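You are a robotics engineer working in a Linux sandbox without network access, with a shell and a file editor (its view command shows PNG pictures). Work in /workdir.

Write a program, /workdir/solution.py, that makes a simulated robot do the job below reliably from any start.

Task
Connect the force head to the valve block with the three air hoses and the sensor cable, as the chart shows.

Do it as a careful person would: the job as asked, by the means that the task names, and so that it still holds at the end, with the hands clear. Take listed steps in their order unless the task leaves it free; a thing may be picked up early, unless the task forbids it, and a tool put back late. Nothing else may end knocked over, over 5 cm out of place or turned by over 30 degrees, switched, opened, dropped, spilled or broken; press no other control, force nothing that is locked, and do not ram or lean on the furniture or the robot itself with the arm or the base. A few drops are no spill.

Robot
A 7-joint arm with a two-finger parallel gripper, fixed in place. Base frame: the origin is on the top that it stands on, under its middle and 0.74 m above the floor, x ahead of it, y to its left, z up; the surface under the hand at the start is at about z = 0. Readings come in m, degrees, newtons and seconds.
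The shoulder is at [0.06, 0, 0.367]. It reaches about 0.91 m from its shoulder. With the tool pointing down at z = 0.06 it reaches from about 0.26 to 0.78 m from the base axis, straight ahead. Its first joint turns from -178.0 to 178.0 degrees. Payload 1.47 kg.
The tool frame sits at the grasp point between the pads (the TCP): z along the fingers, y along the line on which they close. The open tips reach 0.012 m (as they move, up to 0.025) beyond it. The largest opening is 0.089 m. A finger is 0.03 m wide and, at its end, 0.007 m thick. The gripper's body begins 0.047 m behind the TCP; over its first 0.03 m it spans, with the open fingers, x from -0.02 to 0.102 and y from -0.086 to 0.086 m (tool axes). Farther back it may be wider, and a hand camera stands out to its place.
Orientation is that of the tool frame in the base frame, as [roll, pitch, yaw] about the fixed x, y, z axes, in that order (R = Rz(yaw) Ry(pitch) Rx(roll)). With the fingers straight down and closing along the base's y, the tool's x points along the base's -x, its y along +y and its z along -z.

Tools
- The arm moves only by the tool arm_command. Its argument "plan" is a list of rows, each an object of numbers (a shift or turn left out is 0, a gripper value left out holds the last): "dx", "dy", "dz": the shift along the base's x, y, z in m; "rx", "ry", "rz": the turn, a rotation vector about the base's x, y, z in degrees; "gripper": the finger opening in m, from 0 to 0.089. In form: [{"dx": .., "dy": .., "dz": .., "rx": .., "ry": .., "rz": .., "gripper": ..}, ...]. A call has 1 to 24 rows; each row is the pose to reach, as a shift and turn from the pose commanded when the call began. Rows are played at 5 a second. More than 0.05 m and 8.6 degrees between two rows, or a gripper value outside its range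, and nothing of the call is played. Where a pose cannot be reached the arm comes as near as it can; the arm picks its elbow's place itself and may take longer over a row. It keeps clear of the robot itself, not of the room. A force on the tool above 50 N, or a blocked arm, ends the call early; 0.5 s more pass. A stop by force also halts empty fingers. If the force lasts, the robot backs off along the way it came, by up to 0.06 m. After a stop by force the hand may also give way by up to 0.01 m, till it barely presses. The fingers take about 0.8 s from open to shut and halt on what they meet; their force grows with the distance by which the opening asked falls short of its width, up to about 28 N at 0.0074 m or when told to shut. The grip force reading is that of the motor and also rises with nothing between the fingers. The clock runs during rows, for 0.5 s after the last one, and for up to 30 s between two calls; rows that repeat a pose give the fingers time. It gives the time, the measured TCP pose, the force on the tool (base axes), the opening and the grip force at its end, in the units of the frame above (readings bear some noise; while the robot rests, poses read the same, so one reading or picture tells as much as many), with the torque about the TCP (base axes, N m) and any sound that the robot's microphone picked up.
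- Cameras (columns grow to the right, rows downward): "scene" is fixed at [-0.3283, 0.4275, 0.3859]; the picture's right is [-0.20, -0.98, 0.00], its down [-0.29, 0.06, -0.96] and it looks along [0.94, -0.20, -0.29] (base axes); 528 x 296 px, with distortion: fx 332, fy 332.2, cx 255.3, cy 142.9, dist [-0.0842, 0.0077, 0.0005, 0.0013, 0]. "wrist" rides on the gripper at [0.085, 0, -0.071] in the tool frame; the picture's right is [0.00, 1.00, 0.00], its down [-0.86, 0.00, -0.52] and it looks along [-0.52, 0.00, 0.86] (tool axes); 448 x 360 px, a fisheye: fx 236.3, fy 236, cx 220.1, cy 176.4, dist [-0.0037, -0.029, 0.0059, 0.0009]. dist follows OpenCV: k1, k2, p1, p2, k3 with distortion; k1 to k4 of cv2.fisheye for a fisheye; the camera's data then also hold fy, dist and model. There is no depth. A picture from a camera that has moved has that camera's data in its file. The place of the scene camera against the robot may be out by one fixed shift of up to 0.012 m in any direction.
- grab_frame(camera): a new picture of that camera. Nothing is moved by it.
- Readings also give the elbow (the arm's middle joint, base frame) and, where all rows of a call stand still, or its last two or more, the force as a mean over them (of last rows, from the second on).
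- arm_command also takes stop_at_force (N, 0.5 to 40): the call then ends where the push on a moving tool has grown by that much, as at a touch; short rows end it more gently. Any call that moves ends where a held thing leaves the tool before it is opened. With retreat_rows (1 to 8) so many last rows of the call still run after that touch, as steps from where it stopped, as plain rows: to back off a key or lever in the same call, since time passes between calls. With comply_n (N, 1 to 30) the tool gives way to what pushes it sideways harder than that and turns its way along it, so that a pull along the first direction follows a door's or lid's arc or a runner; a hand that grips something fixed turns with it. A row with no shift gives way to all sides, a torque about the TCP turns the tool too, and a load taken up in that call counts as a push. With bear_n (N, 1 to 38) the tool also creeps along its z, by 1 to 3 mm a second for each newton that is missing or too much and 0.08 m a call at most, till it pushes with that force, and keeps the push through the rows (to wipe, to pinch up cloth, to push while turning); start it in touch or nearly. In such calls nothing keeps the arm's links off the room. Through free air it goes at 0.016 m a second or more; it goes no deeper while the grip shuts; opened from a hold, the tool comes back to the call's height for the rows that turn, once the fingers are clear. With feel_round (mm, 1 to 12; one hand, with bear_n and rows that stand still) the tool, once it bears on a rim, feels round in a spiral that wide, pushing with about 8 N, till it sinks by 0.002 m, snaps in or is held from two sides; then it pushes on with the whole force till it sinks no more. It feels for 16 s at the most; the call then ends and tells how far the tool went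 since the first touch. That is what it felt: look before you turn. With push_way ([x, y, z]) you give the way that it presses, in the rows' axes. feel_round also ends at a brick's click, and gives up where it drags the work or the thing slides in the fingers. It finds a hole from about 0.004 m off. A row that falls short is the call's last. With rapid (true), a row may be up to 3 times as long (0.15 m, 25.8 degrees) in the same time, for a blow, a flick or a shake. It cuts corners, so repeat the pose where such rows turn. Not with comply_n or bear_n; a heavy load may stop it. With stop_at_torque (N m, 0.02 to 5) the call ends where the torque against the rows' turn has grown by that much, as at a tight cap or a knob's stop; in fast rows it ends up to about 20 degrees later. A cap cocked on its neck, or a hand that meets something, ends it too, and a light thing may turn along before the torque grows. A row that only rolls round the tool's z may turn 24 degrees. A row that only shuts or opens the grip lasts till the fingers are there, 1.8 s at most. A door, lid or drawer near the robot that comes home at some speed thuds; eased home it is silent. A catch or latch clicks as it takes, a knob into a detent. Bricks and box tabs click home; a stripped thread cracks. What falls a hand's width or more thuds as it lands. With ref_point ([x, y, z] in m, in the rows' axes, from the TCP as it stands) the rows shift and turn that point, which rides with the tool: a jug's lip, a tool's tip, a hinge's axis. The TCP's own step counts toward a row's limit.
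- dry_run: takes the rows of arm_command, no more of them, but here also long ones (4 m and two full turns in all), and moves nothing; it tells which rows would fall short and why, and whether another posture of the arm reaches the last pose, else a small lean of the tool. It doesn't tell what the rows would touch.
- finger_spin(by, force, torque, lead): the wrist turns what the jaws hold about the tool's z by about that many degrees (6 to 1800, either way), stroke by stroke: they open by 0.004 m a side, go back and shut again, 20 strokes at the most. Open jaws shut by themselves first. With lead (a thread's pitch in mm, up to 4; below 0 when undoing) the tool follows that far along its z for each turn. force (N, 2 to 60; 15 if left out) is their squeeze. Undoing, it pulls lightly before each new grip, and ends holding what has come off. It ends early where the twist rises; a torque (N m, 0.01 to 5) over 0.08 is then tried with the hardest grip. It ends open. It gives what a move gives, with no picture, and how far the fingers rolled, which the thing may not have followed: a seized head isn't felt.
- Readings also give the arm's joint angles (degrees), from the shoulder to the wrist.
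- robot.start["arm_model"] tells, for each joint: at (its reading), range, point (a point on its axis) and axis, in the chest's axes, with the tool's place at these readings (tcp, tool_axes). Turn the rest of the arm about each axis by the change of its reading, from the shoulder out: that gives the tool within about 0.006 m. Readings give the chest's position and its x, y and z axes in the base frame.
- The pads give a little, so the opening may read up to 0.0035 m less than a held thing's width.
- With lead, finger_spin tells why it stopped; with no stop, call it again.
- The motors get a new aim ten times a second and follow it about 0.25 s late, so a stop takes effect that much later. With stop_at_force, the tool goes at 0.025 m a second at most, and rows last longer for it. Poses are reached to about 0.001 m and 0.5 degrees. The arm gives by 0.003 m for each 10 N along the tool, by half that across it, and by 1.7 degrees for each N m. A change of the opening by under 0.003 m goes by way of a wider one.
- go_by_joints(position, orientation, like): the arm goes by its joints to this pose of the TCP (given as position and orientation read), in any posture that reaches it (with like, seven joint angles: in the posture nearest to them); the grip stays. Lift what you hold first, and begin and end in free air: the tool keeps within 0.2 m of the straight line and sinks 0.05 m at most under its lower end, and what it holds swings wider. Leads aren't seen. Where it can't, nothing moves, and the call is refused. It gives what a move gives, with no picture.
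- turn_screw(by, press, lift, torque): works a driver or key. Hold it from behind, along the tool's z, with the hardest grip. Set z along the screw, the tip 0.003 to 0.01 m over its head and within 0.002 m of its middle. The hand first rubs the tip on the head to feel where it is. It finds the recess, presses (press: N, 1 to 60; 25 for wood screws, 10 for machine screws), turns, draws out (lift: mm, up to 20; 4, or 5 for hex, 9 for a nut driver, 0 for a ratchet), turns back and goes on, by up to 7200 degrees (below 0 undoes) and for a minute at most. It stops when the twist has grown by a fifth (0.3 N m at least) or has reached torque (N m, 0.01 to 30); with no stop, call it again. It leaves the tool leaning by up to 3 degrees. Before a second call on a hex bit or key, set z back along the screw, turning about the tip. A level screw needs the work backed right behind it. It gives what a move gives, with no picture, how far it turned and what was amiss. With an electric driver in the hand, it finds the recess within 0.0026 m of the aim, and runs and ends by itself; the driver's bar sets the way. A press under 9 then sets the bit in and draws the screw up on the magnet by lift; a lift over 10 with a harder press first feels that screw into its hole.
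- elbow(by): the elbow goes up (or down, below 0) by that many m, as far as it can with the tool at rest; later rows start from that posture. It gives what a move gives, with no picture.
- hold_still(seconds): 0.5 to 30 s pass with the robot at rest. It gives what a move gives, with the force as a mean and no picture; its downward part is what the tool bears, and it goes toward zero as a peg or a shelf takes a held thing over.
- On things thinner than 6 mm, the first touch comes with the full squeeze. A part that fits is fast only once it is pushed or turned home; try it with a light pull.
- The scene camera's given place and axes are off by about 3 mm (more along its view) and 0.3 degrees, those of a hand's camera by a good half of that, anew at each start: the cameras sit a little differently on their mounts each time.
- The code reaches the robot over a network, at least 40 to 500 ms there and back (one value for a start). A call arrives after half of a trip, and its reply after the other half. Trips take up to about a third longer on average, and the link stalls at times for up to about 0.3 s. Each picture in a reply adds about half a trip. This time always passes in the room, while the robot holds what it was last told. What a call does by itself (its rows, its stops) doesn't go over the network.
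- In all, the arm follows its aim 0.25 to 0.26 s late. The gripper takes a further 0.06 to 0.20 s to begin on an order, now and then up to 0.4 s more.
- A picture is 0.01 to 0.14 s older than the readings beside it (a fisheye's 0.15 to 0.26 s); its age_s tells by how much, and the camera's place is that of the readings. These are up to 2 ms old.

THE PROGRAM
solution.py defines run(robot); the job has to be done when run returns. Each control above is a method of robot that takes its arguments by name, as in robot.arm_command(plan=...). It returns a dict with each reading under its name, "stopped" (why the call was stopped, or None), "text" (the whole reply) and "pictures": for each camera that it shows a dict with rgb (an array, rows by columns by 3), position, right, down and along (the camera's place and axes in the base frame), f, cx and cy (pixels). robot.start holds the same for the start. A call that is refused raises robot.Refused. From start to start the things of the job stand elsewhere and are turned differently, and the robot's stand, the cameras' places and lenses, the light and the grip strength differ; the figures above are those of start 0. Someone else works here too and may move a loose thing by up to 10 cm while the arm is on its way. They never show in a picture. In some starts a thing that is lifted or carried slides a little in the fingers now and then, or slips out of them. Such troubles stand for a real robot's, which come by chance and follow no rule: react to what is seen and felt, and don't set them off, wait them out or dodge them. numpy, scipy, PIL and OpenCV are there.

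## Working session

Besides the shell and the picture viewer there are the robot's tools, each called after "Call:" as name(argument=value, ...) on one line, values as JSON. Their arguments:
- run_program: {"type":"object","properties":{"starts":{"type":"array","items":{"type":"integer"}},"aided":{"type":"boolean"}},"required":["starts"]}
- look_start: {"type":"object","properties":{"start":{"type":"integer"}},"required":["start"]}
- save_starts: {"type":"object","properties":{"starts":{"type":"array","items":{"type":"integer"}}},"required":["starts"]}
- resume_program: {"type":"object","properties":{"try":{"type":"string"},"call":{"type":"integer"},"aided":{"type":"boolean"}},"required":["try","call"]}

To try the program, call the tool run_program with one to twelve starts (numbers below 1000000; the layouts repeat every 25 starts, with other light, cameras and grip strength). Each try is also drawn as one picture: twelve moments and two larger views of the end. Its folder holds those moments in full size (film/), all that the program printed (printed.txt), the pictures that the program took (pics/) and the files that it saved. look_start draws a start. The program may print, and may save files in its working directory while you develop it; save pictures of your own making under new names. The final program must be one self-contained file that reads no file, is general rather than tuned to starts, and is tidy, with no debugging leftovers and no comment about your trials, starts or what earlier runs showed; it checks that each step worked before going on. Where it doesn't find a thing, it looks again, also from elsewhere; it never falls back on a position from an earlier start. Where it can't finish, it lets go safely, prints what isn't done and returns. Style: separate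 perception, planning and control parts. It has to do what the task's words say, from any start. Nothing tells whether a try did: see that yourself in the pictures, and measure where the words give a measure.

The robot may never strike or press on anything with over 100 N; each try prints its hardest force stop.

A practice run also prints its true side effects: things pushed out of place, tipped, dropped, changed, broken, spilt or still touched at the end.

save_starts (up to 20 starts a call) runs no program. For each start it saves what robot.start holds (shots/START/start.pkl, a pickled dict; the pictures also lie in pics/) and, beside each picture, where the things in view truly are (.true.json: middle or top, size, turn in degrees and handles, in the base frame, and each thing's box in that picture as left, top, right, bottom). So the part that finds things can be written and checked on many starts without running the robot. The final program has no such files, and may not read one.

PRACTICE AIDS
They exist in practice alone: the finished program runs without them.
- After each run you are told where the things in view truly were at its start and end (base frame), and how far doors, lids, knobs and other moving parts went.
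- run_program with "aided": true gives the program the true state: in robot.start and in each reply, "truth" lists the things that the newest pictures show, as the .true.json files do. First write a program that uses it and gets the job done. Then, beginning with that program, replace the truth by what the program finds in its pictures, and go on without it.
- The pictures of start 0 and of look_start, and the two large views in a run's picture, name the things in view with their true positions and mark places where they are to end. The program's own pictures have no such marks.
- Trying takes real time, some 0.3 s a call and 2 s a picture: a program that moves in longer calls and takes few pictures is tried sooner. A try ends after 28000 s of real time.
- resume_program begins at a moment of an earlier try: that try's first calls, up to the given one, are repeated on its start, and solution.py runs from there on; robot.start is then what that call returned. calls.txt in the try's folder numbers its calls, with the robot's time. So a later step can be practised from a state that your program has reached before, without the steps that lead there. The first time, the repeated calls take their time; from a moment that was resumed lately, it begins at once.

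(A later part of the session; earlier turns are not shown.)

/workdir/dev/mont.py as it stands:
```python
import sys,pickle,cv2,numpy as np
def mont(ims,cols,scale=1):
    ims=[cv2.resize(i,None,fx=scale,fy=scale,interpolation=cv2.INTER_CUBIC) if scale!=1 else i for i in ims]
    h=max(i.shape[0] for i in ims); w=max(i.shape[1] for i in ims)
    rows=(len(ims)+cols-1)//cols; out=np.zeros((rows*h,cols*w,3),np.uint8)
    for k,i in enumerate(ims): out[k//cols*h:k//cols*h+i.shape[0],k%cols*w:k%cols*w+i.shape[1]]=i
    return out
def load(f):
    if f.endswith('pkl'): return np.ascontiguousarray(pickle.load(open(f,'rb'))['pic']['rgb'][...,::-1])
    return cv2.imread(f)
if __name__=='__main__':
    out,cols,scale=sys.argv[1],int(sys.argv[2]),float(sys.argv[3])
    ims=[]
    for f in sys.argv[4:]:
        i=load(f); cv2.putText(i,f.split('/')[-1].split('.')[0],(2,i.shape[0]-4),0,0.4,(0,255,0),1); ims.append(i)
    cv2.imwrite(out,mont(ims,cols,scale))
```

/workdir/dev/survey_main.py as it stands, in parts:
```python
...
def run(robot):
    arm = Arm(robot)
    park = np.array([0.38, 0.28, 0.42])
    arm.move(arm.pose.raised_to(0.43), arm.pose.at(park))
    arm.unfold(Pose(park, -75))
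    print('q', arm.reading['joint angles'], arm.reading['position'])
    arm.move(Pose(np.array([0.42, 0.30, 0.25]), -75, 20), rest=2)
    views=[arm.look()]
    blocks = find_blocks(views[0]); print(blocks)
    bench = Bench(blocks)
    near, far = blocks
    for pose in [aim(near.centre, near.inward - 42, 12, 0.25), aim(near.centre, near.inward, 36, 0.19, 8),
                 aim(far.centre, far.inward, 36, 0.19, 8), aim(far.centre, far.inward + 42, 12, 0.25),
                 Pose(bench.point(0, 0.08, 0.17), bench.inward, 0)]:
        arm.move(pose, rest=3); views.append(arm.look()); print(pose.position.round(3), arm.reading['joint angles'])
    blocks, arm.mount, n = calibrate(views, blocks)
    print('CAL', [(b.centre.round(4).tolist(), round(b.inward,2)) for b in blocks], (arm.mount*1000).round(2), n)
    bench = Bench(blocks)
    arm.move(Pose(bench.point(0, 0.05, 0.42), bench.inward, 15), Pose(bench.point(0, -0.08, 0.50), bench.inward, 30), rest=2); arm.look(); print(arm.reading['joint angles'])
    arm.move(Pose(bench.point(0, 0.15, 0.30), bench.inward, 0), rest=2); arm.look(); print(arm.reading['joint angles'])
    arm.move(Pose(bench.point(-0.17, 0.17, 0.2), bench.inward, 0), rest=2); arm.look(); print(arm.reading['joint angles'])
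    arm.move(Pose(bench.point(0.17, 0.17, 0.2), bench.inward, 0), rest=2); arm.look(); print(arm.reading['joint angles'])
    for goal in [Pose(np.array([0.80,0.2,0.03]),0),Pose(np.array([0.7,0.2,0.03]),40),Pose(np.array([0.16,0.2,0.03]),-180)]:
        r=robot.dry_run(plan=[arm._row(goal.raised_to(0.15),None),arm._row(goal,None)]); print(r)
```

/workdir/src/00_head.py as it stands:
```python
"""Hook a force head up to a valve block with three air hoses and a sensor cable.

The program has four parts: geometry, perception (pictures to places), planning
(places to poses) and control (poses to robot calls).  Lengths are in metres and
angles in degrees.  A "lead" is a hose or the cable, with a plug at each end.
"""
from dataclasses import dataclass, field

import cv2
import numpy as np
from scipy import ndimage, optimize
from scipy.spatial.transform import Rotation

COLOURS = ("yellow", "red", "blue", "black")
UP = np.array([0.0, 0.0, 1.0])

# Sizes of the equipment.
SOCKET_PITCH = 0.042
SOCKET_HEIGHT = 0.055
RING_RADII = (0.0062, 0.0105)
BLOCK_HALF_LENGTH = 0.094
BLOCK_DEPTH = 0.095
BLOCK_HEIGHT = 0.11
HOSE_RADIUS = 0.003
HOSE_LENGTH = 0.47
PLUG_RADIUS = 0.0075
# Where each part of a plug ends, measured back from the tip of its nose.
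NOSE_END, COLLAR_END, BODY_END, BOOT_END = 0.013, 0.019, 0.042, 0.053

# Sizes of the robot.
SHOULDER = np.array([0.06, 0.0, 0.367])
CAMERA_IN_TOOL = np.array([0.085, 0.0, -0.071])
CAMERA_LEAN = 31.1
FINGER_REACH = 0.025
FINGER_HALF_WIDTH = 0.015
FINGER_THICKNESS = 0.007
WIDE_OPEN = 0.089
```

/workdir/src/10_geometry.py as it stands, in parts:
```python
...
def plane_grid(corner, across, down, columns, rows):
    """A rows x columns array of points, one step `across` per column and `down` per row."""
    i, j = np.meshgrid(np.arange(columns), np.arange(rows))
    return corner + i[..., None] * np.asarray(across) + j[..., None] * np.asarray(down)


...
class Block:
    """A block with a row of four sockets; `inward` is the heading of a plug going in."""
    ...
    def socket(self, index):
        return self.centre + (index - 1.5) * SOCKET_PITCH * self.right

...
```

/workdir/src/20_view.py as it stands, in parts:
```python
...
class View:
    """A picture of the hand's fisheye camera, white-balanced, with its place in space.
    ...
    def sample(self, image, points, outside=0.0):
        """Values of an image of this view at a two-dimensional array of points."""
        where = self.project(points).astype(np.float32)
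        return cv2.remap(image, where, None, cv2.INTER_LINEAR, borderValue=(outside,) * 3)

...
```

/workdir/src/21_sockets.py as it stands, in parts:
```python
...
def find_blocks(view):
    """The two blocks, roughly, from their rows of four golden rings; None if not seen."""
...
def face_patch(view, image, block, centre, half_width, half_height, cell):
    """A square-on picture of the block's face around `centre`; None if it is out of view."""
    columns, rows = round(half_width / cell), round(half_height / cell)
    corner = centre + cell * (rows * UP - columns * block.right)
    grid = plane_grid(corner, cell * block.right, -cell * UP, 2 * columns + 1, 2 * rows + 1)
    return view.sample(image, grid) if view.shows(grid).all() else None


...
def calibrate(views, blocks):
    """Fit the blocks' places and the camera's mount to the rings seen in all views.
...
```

View /workdir/tmp/a.png

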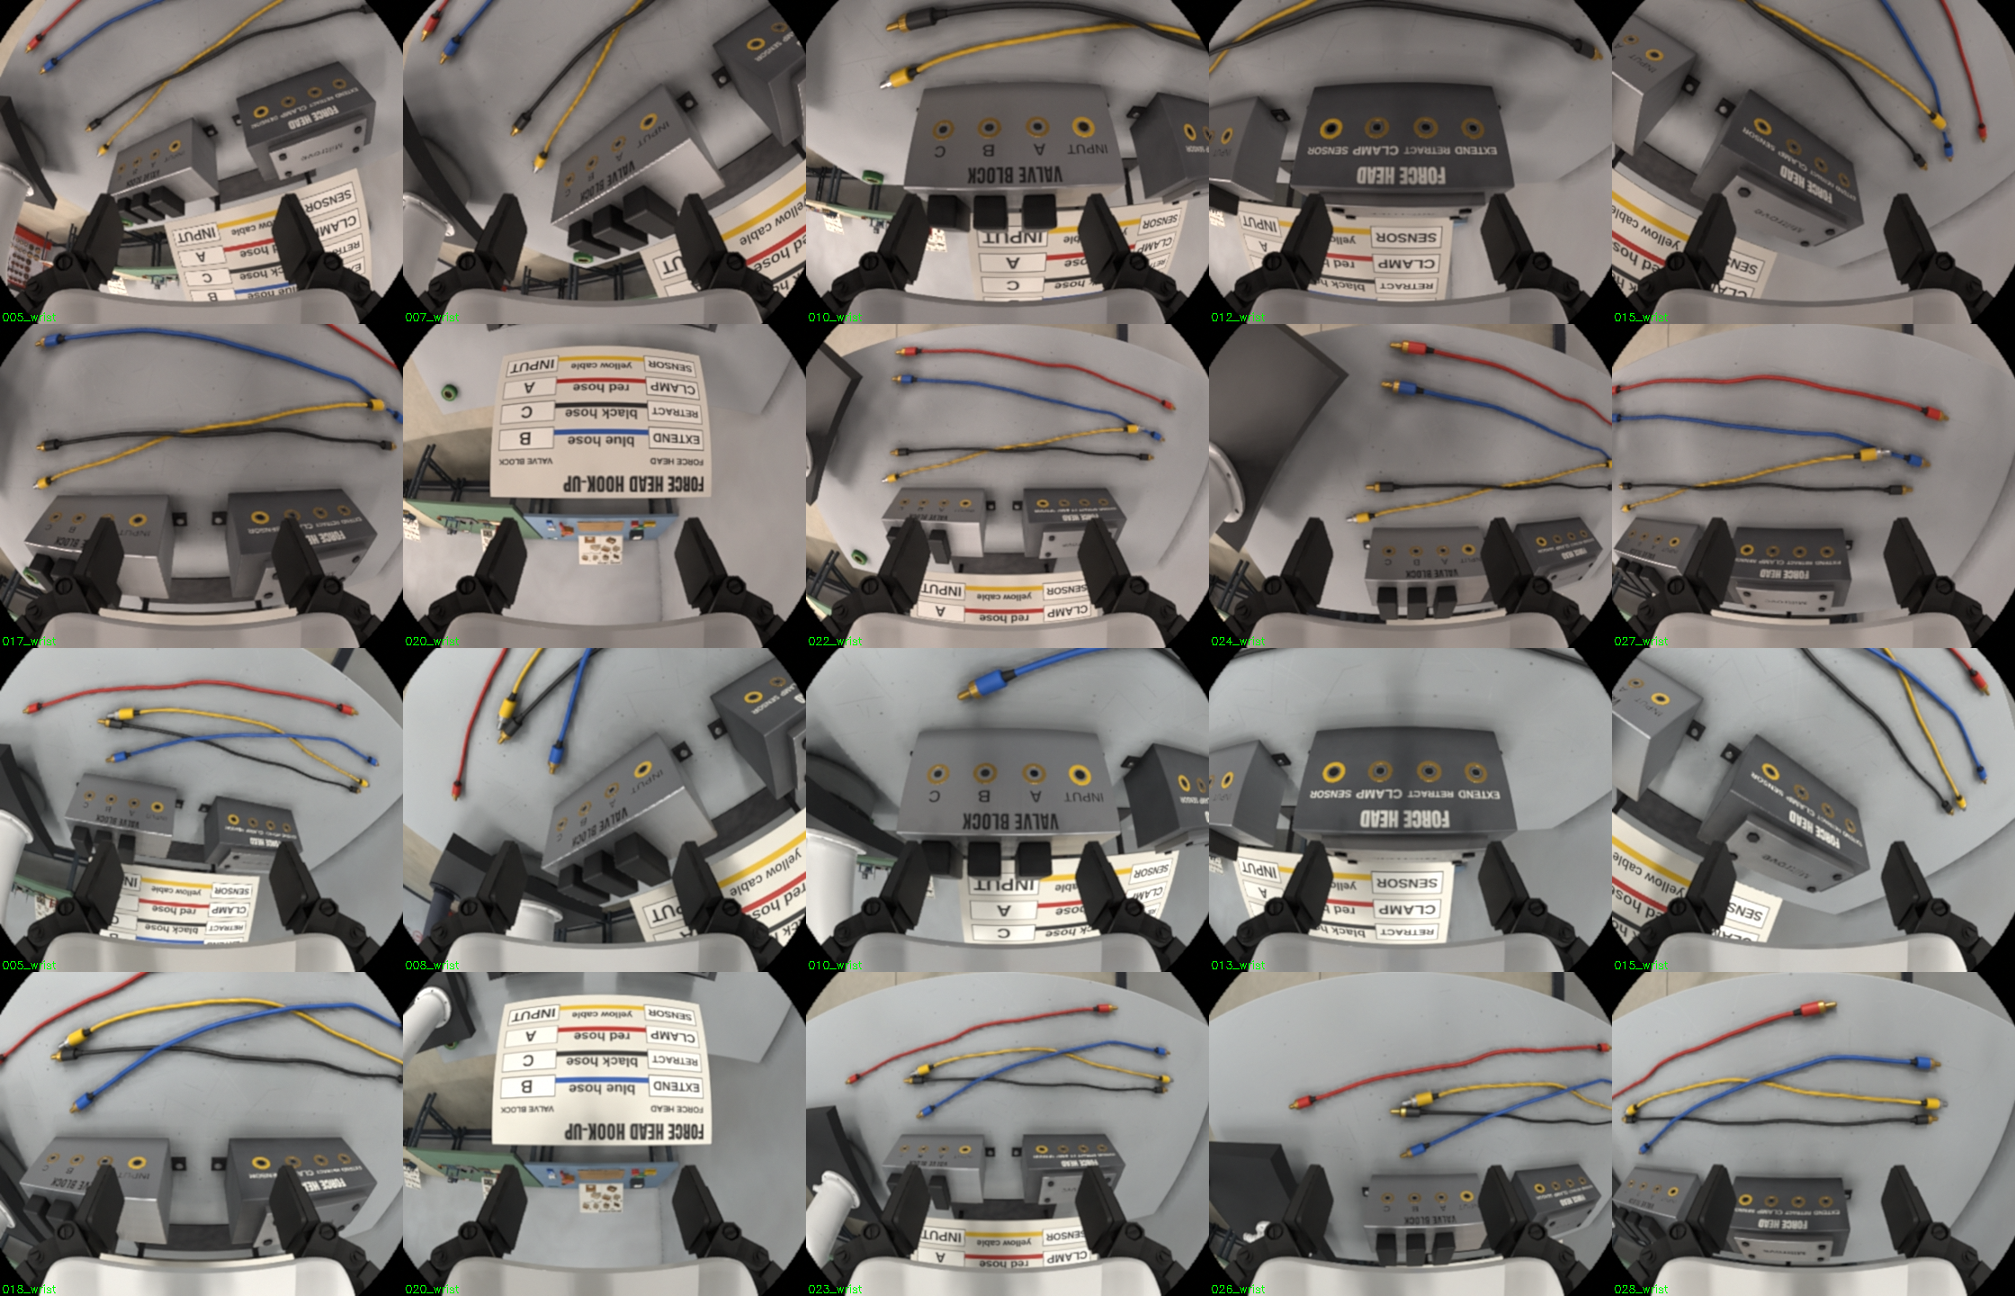

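```bash
cd /workdir; python3 - <<'EOF'
import re
s=open('dev/survey_main.py').read()
s=s[:s.index("    for goal in [Pose")]
s=re.sub(r"; print\([^\n]*","",s); s=s.replace("    print('q', arm.reading['joint angles'], arm.reading['position'])\n","")
open('dev/survey_main.py','w').write(s)
EOF
cat src/00_head.py src/10_geometry.py src/20_view.py src/21_sockets.py src/40_arm.py dev/survey_main.py > solution.py
```

```text
(no output)
```

Call:
run_program(starts=[10,11,13,14,18,9,23,19])

```text
start 10: the program ran to its end; ended at 34 s after 22 calls; force stops 0; side effects: none; picture: runs/008_start10/film.png
truly, at the start (base frame, m): red air hose middle [0.557, 0.308, 0.004]; red coupling middle [0.815, 0.325, 0.007], turned 90.0 degrees; red coupling middle [0.3, 0.292, 0.007], turned 89.0 degrees; blue air hose middle [0.382, 0.239, 0.004]; blue coupling middle [0.639, 0.228, 0.008], turned 174.0 degrees; blue coupling middle [0.124, 0.239, 0.007], turned 85.0 degrees; yellow sensor cable middle [0.552, 0.228, 0.003]; yellow connector middle [0.804, 0.284, 0.007], turned 97.0 degrees; yellow connector middle [0.3, 0.174, 0.007], turned 95.0 degrees; black air hose middle [0.415, 0.131, 0.004]; black coupling middle [0.672, 0.152, 0.007], turned 90.0 degrees; black coupling middle [0.157, 0.11, 0.007], turned 90.0 degrees
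truly, at the end (base frame, m): red air hose middle [0.557, 0.308, 0.004]; red coupling middle [0.815, 0.325, 0.007], turned 90.0 degrees; red coupling middle [0.3, 0.292, 0.007], turned 89.0 degrees; blue air hose middle [0.382, 0.239, 0.004]; blue coupling middle [0.639, 0.228, 0.008], turned 174.0 degrees; blue coupling middle [0.124, 0.239, 0.007], turned 85.0 degrees; yellow sensor cable middle [0.552, 0.228, 0.003]; yellow connector middle [0.804, 0.284, 0.007], turned 97.0 degrees; yellow connector middle [0.3, 0.174, 0.007], turned 95.0 degrees; black air hose middle [0.415, 0.131, 0.004]; black coupling middle [0.672, 0.152, 0.007], turned 90.0 degrees; black coupling middle [0.157, 0.11, 0.007], turned 90.0 degrees
CAL [([0.3392, 0.1059, 0.0561], np.float64(-90.03)), ([0.6095, 0.1059, 0.0563], np.float64(-89.99))] [ 1.8  -0.05 -1.88 -2.13  1.05 -1.76] [18, 14]

start 11: the program ran to its end; ended at 33 s after 22 calls; force stops 0; side effects: none; picture: runs/008_start11/film.png
truly, at the start (base frame, m): red air hose middle [0.457, 0.361, 0.005]; red coupling middle [0.626, 0.556, 0.007], turned 132.0 degrees; red coupling middle [0.277, 0.178, 0.007], turned -21.0 degrees; blue air hose middle [0.42, 0.363, 0.004]; blue coupling middle [0.639, 0.499, 0.007], turned 121.0 degrees; blue coupling middle [0.207, 0.219, 0.007], turned 127.0 degrees; yellow sensor cable middle [0.546, 0.305, 0.003]; yellow connector middle [0.729, 0.488, 0.007], turned 133.0 degrees; yellow connector middle [0.364, 0.124, 0.007], turned 133.0 degrees; black air hose middle [0.41, 0.266, 0.006]; black coupling middle [0.54, 0.487, 0.009], turned -115.0 degrees; black coupling middle [0.256, 0.059, 0.007], turned 137.0 degrees
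truly, at the end (base frame, m): red air hose middle [0.457, 0.361, 0.005]; red coupling middle [0.626, 0.556, 0.007], turned 132.0 degrees; red coupling middle [0.277, 0.178, 0.007], turned -21.0 degrees; blue air hose middle [0.42, 0.363, 0.004]; blue coupling middle [0.639, 0.499, 0.007], turned 121.0 degrees; blue coupling middle [0.207, 0.219, 0.007], turned 127.0 degrees; yellow sensor cable middle [0.546, 0.305, 0.003]; yellow connector middle [0.729, 0.488, 0.007], turned 133.0 degrees; yellow connector middle [0.364, 0.124, 0.007], turned 133.0 degrees; black air hose middle [0.41, 0.266, 0.006]; black coupling middle [0.54, 0.487, 0.009], turned -115.0 degrees; black coupling middle [0.256, 0.059, 0.007], turned 137.0 degrees
CAL [([0.3775, 0.1018, 0.057], np.float64(-45.05)), ([0.5687, 0.2923, 0.0569], np.float64(-45.11))] [-1.45 -0.58  1.79 -0.36 -1.9   0.57] [15, 17]

start 13: the program ran to its end; ended at 35 s after 22 calls; force stops 0; side effects: none; picture: runs/008_start13/film.png
truly, at the start (base frame, m): red air hose middle [0.404, 0.287, 0.006]; red coupling middle [0.655, 0.345, 0.007], turned 84.0 degrees; red coupling middle [0.159, 0.206, 0.008], turned -158.0 degrees; blue air hose middle [0.395, 0.278, 0.005]; blue coupling middle [0.623, 0.372, 0.008], turned -55.0 degrees; blue coupling middle [0.146, 0.292, 0.007], turned 74.0 degrees; yellow sensor cable middle [0.581, 0.151, 0.003]; yellow connector middle [0.836, 0.12, 0.007], turned 86.0 degrees; yellow connector middle [0.326, 0.181, 0.007], turned 88.0 degrees; black air hose middle [0.492, 0.155, 0.005]; black coupling middle [0.745, 0.191, 0.007], turned 114.0 degrees; black coupling middle [0.235, 0.161, 0.007], turned 76.0 degrees
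truly, at the end (base frame, m): red air hose middle [0.404, 0.287, 0.006]; red coupling middle [0.655, 0.345, 0.007], turned 84.0 degrees; red coupling middle [0.159, 0.206, 0.008], turned -158.0 degrees; blue air hose middle [0.395, 0.278, 0.005]; blue coupling middle [0.623, 0.372, 0.008], turned -55.0 degrees; blue coupling middle [0.146, 0.292, 0.007], turned 74.0 degrees; yellow sensor cable middle [0.581, 0.151, 0.003]; yellow connector middle [0.836, 0.12, 0.007], turned 86.0 degrees; yellow connector middle [0.326, 0.181, 0.007], turned 88.0 degrees; black air hose middle [0.492, 0.155, 0.005]; black coupling middle [0.745, 0.191, 0.007], turned 114.0 degrees; black coupling middle [0.235, 0.161, 0.007], turned 76.0 degrees
CAL [([0.3394, 0.1056, 0.0555], np.float64(-90.03)), ([0.6096, 0.1057, 0.0557], np.float64(-89.99))] [ 1.57  0.11 -0.41 -0.29  0.57  0.74] [17, 14]

start 14: the program ran to its end; ended at 33 s after 22 calls; force stops 0; side effects: none; picture: runs/008_start14/film.png
truly, at the start (base frame, m): red air hose middle [0.398, 0.332, 0.004]; red coupling middle [0.654, 0.369, 0.007], turned 95.0 degrees; red coupling middle [0.143, 0.294, 0.007], turned 94.0 degrees; blue air hose middle [0.353, 0.191, 0.005]; blue coupling middle [0.606, 0.142, 0.008], turned 164.0 degrees; blue coupling middle [0.098, 0.229, 0.007], turned 72.0 degrees; yellow sensor cable middle [0.563, 0.165, 0.003]; yellow connector middle [0.821, 0.181, 0.007], turned 94.0 degrees; yellow connector middle [0.306, 0.147, 0.007], turned 94.0 degrees; black air hose middle [0.556, 0.281, 0.004]; black coupling middle [0.298, 0.286, 0.007], turned 85.0 degrees
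truly, at the end (base frame, m): red air hose middle [0.398, 0.332, 0.004]; red coupling middle [0.654, 0.369, 0.007], turned 95.0 degrees; red coupling middle [0.143, 0.294, 0.007], turned 94.0 degrees; blue air hose middle [0.353, 0.191, 0.005]; blue coupling middle [0.606, 0.142, 0.008], turned 164.0 degrees; blue coupling middle [0.098, 0.229, 0.007], turned 72.0 degrees; yellow sensor cable middle [0.563, 0.165, 0.003]; yellow connector middle [0.821, 0.181, 0.007], turned 94.0 degrees; yellow connector middle [0.306, 0.147, 0.007], turned 94.0 degrees; black air hose middle [0.556, 0.281, 0.004]; black coupling middle [0.814, 0.277, 0.007], turned 85.0 degrees; black coupling middle [0.298, 0.286, 0.007], turned 85.0 degrees
CAL [([0.3398, 0.1042, 0.0562], np.float64(-90.01)), ([0.6098, 0.104, 0.0564], np.float64(-90.06))] [-0.07 -0.35 -2.07 -1.95 -4.72  1.19] [18, 14]

start 18: the program ran to its end; ended at 46 s after 22 calls; force stops 0; side effects: none; picture: runs/008_start18/film.png
truly, at the start (base frame, m): red air hose middle [0.4, 0.282, 0.005]; red coupling middle [0.654, 0.24, 0.008], turned 171.0 degrees; red coupling middle [0.144, 0.318, 0.007], turned 77.0 degrees; blue air hose middle [0.441, 0.333, 0.004]; blue coupling middle [0.698, 0.308, 0.007], turned 81.0 degrees; blue coupling middle [0.184, 0.357, 0.007], turned 80.0 degrees; yellow sensor cable middle [0.581, 0.238, 0.006]; yellow connector middle [0.821, 0.251, 0.007], turned 81.0 degrees; black air hose middle [0.427, 0.185, 0.004]; black coupling middle [0.681, 0.143, 0.007], turned 73.0 degrees; black coupling middle [0.172, 0.229, 0.007], turned 74.0 degrees
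truly, at the end (base frame, m): red air hose middle [0.4, 0.282, 0.005]; red coupling middle [0.654, 0.24, 0.008], turned 171.0 degrees; red coupling middle [0.144, 0.318, 0.007], turned 77.0 degrees; blue air hose middle [0.441, 0.333, 0.004]; blue coupling middle [0.698, 0.308, 0.007], turned 81.0 degrees; blue coupling middle [0.184, 0.357, 0.007], turned 80.0 degrees; yellow sensor cable middle [0.581, 0.238, 0.006]; yellow connector middle [0.821, 0.251, 0.007], turned 81.0 degrees; yellow connector middle [0.443, 0.082, 0.012], turned -7.0 degrees; black air hose middle [0.427, 0.185, 0.004]; black coupling middle [0.681, 0.143, 0.007], turned 73.0 degrees; black coupling middle [0.172, 0.229, 0.007], turned 74.0 degrees
CAL [([0.3404, 0.1053, 0.0563], np.float64(-90.06)), ([0.6104, 0.1054, 0.0566], np.float64(-89.99))] [ 0.57 -0.88 -1.37 -1.74 -3.57  1.11] [18, 14]

start 9: the program ran to its end; ended at 38 s after 22 calls; force stops 0; side effects: none; picture: runs/008_start9/film.png
truly, at the start (base frame, m): red air hose middle [0.544, 0.314, 0.004]; red coupling middle [0.801, 0.295, 0.007], turned 82.0 degrees; red coupling middle [0.288, 0.346, 0.007], turned 76.0 degrees; blue air hose middle [0.474, 0.328, 0.005]; blue coupling middle [0.731, 0.339, 0.007], turned 81.0 degrees; blue coupling middle [0.216, 0.312, 0.007], turned 82.0 degrees; yellow sensor cable middle [0.577, 0.189, 0.003]; yellow connector middle [0.831, 0.233, 0.007], turned 98.0 degrees; yellow connector middle [0.323, 0.146, 0.007], turned 98.0 degrees; black air hose middle [0.419, 0.2, 0.004]; black coupling middle [0.677, 0.217, 0.007], turned 89.0 degrees; black coupling middle [0.162, 0.183, 0.007], turned 89.0 degrees
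truly, at the end (base frame, m): red air hose middle [0.544, 0.314, 0.004]; red coupling middle [0.801, 0.295, 0.007], turned 82.0 degrees; red coupling middle [0.288, 0.346, 0.007], turned 76.0 degrees; blue air hose middle [0.474, 0.328, 0.005]; blue coupling middle [0.731, 0.339, 0.007], turned 81.0 degrees; blue coupling middle [0.216, 0.312, 0.007], turned 82.0 degrees; yellow sensor cable middle [0.577, 0.189, 0.003]; yellow connector middle [0.831, 0.233, 0.007], turned 98.0 degrees; yellow connector middle [0.323, 0.146, 0.007], turned 98.0 degrees; black air hose middle [0.419, 0.2, 0.004]; black coupling middle [0.677, 0.217, 0.007], turned 89.0 degrees; black coupling middle [0.162, 0.183, 0.007], turned 89.0 degrees
CAL [([0.3411, 0.1062, 0.0564], np.float64(-89.88)), ([0.6109, 0.1064, 0.0561], np.float64(-89.86))] [ 1.95  0.14 -1.21 -0.93  0.24  0.83] [18, 14]

start 23: the program ran to its end; ended at 39 s after 22 calls; force stops 0; side effects: none; picture: runs/008_start23/film.png
truly, at the start (base frame, m): red air hose middle [0.403, 0.367, 0.004]; red coupling middle [0.661, 0.365, 0.007], turned 86.0 degrees; red coupling middle [0.145, 0.368, 0.007], turned 85.0 degrees; blue air hose middle [0.547, 0.218, 0.004]; blue coupling middle [0.798, 0.169, 0.007], turned 83.0 degrees; blue coupling middle [0.303, 0.299, 0.007], turned 63.0 degrees; yellow sensor cable middle [0.47, 0.204, 0.003]; yellow connector middle [0.723, 0.154, 0.007], turned 76.0 degrees; yellow connector middle [0.217, 0.255, 0.007], turned 78.0 degrees; black air hose middle [0.581, 0.274, 0.005]; black coupling middle [0.83, 0.301, 0.007], turned 76.0 degrees; black coupling middle [0.368, 0.147, 0.008], turned -132.0 degrees
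truly, at the end (base frame, m): red air hose middle [0.403, 0.367, 0.004]; red coupling middle [0.661, 0.365, 0.007], turned 86.0 degrees; red coupling middle [0.145, 0.368, 0.007], turned 85.0 degrees; blue air hose middle [0.547, 0.218, 0.004]; blue coupling middle [0.798, 0.169, 0.007], turned 83.0 degrees; blue coupling middle [0.303, 0.299, 0.007], turned 63.0 degrees; yellow sensor cable middle [0.47, 0.204, 0.003]; yellow connector middle [0.723, 0.154, 0.007], turned 76.0 degrees; yellow connector middle [0.217, 0.255, 0.007], turned 78.0 degrees; black air hose middle [0.581, 0.274, 0.005]; black coupling middle [0.83, 0.301, 0.007], turned 76.0 degrees; black coupling middle [0.368, 0.147, 0.008], turned -132.0 degrees
CAL [([0.3407, 0.1059, 0.0562], np.float64(-90.03)), ([0.6108, 0.1056, 0.0563], np.float64(-90.12))] [-1.07 -0.23 -0.26 -2.61  2.65  0.76] [18, 13]

start 19: the program ran to its end; ended at 36 s after 22 calls; force stops 0; side effects: none; picture: runs/008_start19/film.png
truly, at the start (base frame, m): red air hose middle [0.4, 0.324, 0.004]; red coupling middle [0.654, 0.283, 0.007], turned 62.0 degrees; red coupling middle [0.145, 0.366, 0.007], turned 76.0 degrees; blue air hose middle [0.386, 0.275, 0.005]; blue coupling middle [0.639, 0.316, 0.008], turned -164.0 degrees; blue coupling middle [0.128, 0.268, 0.007], turned 75.0 degrees; yellow sensor cable middle [0.559, 0.236, 0.003]; yellow connector middle [0.809, 0.301, 0.007], turned 98.0 degrees; yellow connector middle [0.309, 0.177, 0.007], turned 99.0 degrees; black air hose middle [0.516, 0.243, 0.005]; black coupling middle [0.773, 0.242, 0.007], turned 93.0 degrees; black coupling middle [0.258, 0.236, 0.007], turned 85.0 degrees
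truly, at the end (base frame, m): red air hose middle [0.4, 0.324, 0.004]; red coupling middle [0.654, 0.283, 0.007], turned 62.0 degrees; red coupling middle [0.145, 0.366, 0.007], turned 76.0 degrees; blue air hose middle [0.386, 0.275, 0.005]; blue coupling middle [0.639, 0.316, 0.008], turned -164.0 degrees; blue coupling middle [0.128, 0.268, 0.007], turned 75.0 degrees; yellow sensor cable middle [0.559, 0.236, 0.003]; yellow connector middle [0.809, 0.301, 0.007], turned 98.0 degrees; yellow connector middle [0.309, 0.177, 0.007], turned 99.0 degrees; black air hose middle [0.516, 0.243, 0.005]; black coupling middle [0.773, 0.242, 0.007], turned 93.0 degrees; black coupling middle [0.258, 0.236, 0.007], turned 85.0 degrees
CAL [([0.3411, 0.1055, 0.0561], np.float64(-89.84)), ([0.611, 0.1058, 0.056], np.float64(-89.91))] [ 0.17  1.15  0.69 -2.32  2.36  0.7 ] [18, 13]
```

```bash
cd /workdir; cat > src/22_chart.py <<'EOF'

# ---- Chart and labels ------------------------------------------------------

def colour_strength(rgb, colour):
    """About 1 on a lead or bar of this colour and about 0 on grey things."""
    red, green, blue = np.moveaxis(rgb, -1, 0)
    if colour == "black":
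        return 1.4 * (1.0 - rgb.max(-1) - 2.0 * np.maximum(np.ptp(rgb, axis=-1) - 0.06, 0))
    excess = {"red": 1.1 * (red - np.maximum(green, blue) - 1.5 * np.abs(green - blue)),
              "blue": 1.2 * (blue - red),
              "yellow": 1.3 * (np.minimum(red, green) - blue)}[colour]
    return excess / (0.75 * rgb.max(-1) + 0.12)


def find_bars(image, colour):
    """Both ends, left one first, of each straight bar of this colour."""
    mask = (colour_strength(image, colour) > 0.5).astype(np.uint8)
    mask = cv2.morphologyEx(mask, cv2.MORPH_OPEN, cv2.getStructuringElement(cv2.MORPH_ELLIPSE, (5, 5)))
    count, labels, stats, _ = cv2.connectedComponentsWithStats(mask)
    bars = []
    for label in np.flatnonzero(stats[:, cv2.CC_STAT_AREA] > 300)[1:]:
        points = np.argwhere(labels == label)[:, ::-1].astype(float)
        middle = points.mean(0)
        _, spread, axes = np.linalg.svd(points - middle, full_matrices=False)
        along = axes[0] * np.sign(axes[0][0])
        reach = (points - middle) @ along
        if spread[0] > 9 * spread[1]:
            bars.append(np.array([middle + reach.min() * along, middle + reach.max() * along]))
    return sorted(bars, key=lambda bar: -np.linalg.norm(bar[1] - bar[0]))[:4]


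def word_shape(ink):
    """A word's picture stretched to a standard size, and its length to height; or None."""
    ink = cv2.GaussianBlur(ink, (0, 0), 1.0)
    ink = ink - np.median(ink[[0, -1]], axis=0).mean()
    if ink.max() < 0.06:
        return None
    rows, columns = np.nonzero(ink > 0.45 * np.percentile(ink[ink > 0.3 * ink.max()], 80))
    word = ink[rows.min():rows.max() + 1, columns.min():columns.max() + 1]
    ratio = word.shape[1] / word.shape[0]
    width = 96 if ratio > 2 else 16
    shape = cv2.resize(word, (width, 16), interpolation=cv2.INTER_AREA)
    shape = cv2.GaussianBlur(cv2.resize(shape, (96, 16)), (0, 0), 1.0 * 96 / width, sigmaY=1.0)
    shape -= shape.mean()
    return shape / (np.linalg.norm(shape) + 1e-9), ratio


def read_chart(view):
    """For each colour, the words in the boxes left and right of its bar; None if unread."""
    size, focal = 900, 480
    right, down, along = view.axes.T
    corner = view.origin + along + (right + down) * size / 2 / focal
    image = view.sample(view.rgb, plane_grid(corner, -right / focal, -down / focal, size, size), 1.0)

    bar_length, row_pitch, margin = 400, 112, 300
    layout = np.float32([[(margin + x, row_pitch * (row + 1)) for x in (0, bar_length)]
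                         for row in range(4)]).reshape(-1, 2)
    best = (4.0, None, None)
    for bars in itertools.product(*(find_bars(image, colour) for colour in COLOURS)):
        order = np.argsort([bar[:, 1].mean() for bar in bars])
        ends = np.float32([bars[k] for k in order]).reshape(-1, 2)
        warp, _ = cv2.findHomography(ends, layout)
        if warp is not None:
            error = np.abs(cv2.perspectiveTransform(ends[None], warp)[0] - layout).mean()
            best = min(best, (error, order, warp), key=lambda choice: choice[0])
    _, order, warp = best
    if warp is None:
        return None
    sheet = cv2.warpPerspective(image, warp, (bar_length + 2 * margin, 5 * row_pitch))
    ink = -sheet.mean(-1)
    chart = {}
    for row, k in enumerate(order):
        line = ink[row_pitch * (row + 1) - 44:row_pitch * (row + 1) + 22]
        chart[COLOURS[k]] = (word_shape(line[:, margin - 236:margin - 12]),
                             word_shape(line[:, margin + bar_length + 12:margin + bar_length + 236]))
    DEBUG.append(sheet)
    return chart if all(all(words) for words in chart.values()) else None


def read_labels(view, block):
    """The words above the block's sockets; None if one of them cannot be made out."""
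    words = []
    for index in range(4):
        patch = face_patch(view, view.rgb.mean(-1), block, block.socket(index) + 0.022 * UP,
                           SOCKET_PITCH / 2, 0.0085, 0.0002)
        if patch is None:
            return None
        DEBUG.append(patch)
        face = np.median(patch[[0, -1]])
        light_on_dark = patch.mean() > face
        words.append(word_shape((patch - face) / face * (1 if light_on_dark else -1)))
    return words if all(words) else None


def likeness(word, other):
    return float(np.sum(word[0] * other[0])) - 0.5 * abs(np.log(word[1] / other[1]))


def match_wiring(chart, labels):
    """For each colour, its socket index on each block; None unless the match is clear."""
    wiring = {colour: [] for colour in COLOURS}
    columns = []
    for words in labels:
        choices = sorted(((sum(likeness(chart[colour][column], words[index])
                               for colour, index in zip(COLOURS, order)), column, order)
                          for column in (0, 1) for order in itertools.permutations(range(4))),
                         reverse=True)
        score, column, order = choices[0]
        print(round(score,2), round(score - choices[1][0],2), end=' ')
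        if score < 2.0 or score - choices[1][0] < 0.15:
            return None
        columns.append(column)
        for colour, index in zip(COLOURS, order):
            wiring[colour].append(index)
    return wiring if sorted(columns) == [0, 1] else None

EOF
sed -i 's/^from dataclasses/import itertools\nfrom dataclasses/' src/00_head.py
cat > dev/data.py <<'EOF'
import glob,json,cv2,numpy as np,sys,os,types,re,pickle
sys.path.insert(0,os.path.dirname(__file__))
from mont import mont
np.set_printoptions(precision=4,suppress=True,linewidth=170)
def build():
    src=''.join(open(f).read() for f in sorted(glob.glob('/workdir/src/*.py')))
    open('/workdir/tmp/built.py','w').write(src)
    m=types.ModuleType('S'); sys.modules['S']=m; m.DEBUG=[]; exec(compile(src,'/workdir/tmp/built.py','exec'),m.__dict__); return m
S=build()
def pic(f):
    d=json.load(open(f[:-4]+'.json')); d['rgb']=cv2.imread(f)[...,::-1]; return d
def pics(run): return sorted(glob.glob(f'{run}/pics/*_wrist.png'))[1:]
SURV=sorted(glob.glob('/workdir/runs/00[78]_start*'))
def survey(run):
    c=run+'/cal.pkl'
    F=pics(run)
    if not os.path.exists(c):
        V=[S.View(pic(f)) for f in F[:6]]
        b,m,n=S.calibrate(V,S.find_blocks(V[0])); pickle.dump(([(x.centre,x.inward) for x in b],m),open(c,'wb'))
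    b,m=pickle.load(open(c,'rb'))
    return [S.Block(*x) for x in b],m,F
def u8(x,g=150):
    x=np.clip(x*g,0,255).astype(np.uint8)
    return np.ascontiguousarray(x[...,::-1] if x.ndim==3 else np.dstack([x]*3))
EOF
cat > dev/t_chart.py <<'EOF'
from data import *
ims=[];labs=[]
for run in SURV:
    b,m,F=survey(run); S.DEBUG.clear()
    c=S.read_chart(S.View(pic(F[6]),m)); 
    if S.DEBUG: ims.append(u8(S.DEBUG[0],200))
    S.DEBUG.clear()
    L=[S.read_labels(S.View(pic(F[2+k]),m),b[k]) for k in (0,1)]
    labs+= [u8(x) for x in S.DEBUG]
    print(run[-8:],c is not None,[l is not None for l in L],end=' ')
    print(S.match_wiring(c,L) if c and all(L) else None)
a=mont(ims[:6],3,0.56); b=mont(labs,8)
cv2.imwrite('tmp/a.png',mont([a,b],1))
EOF
python3 dev/t_chart.py
```

```text
_start15 True [True, True] 3.15 1.04 2.27 0.98 {'yellow': [0, 3], 'red': [1, 2], 'blue': [2, 0], 'black': [3, 1]}
7_start8 True [True, True] 3.29 1.14 2.4 1.13 {'yellow': [0, 3], 'red': [1, 2], 'blue': [2, 0], 'black': [3, 1]}
_start10 True [True, True] 3.36 0.96 2.06 0.67 {'yellow': [0, 3], 'red': [1, 2], 'blue': [2, 0], 'black': [3, 1]}
_start11 True [True, True] 3.02 1.31 2.16 0.7 {'yellow': [0, 3], 'red': [1, 2], 'blue': [2, 0], 'black': [3, 1]}
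_start13 True [True, True] 2.87 1.16 1.78 0.55 None
_start14 True [True, True] 3.21 1.14 2.08 0.86 {'yellow': [0, 3], 'red': [1, 2], 'blue': [2, 0], 'black': [3, 1]}
_start18 True [True, True] 3.29 1.06 2.23 0.92 {'yellow': [0, 3], 'red': [1, 2], 'blue': [2, 0], 'black': [3, 1]}
_start19 True [True, True] 3.43 1.06 1.94 0.92 None
_start23 True [True, True] 3.09 1.07 2.26 1.0 {'yellow': [0, 3], 'red': [1, 2], 'blue': [2, 0], 'black': [3, 1]}
8_start9 True [True, True] 2.63 0.47 2.55 1.1 {'yellow': [0, 3], 'red': [1, 2], 'blue': [2, 0], 'black': [3, 1]}
```

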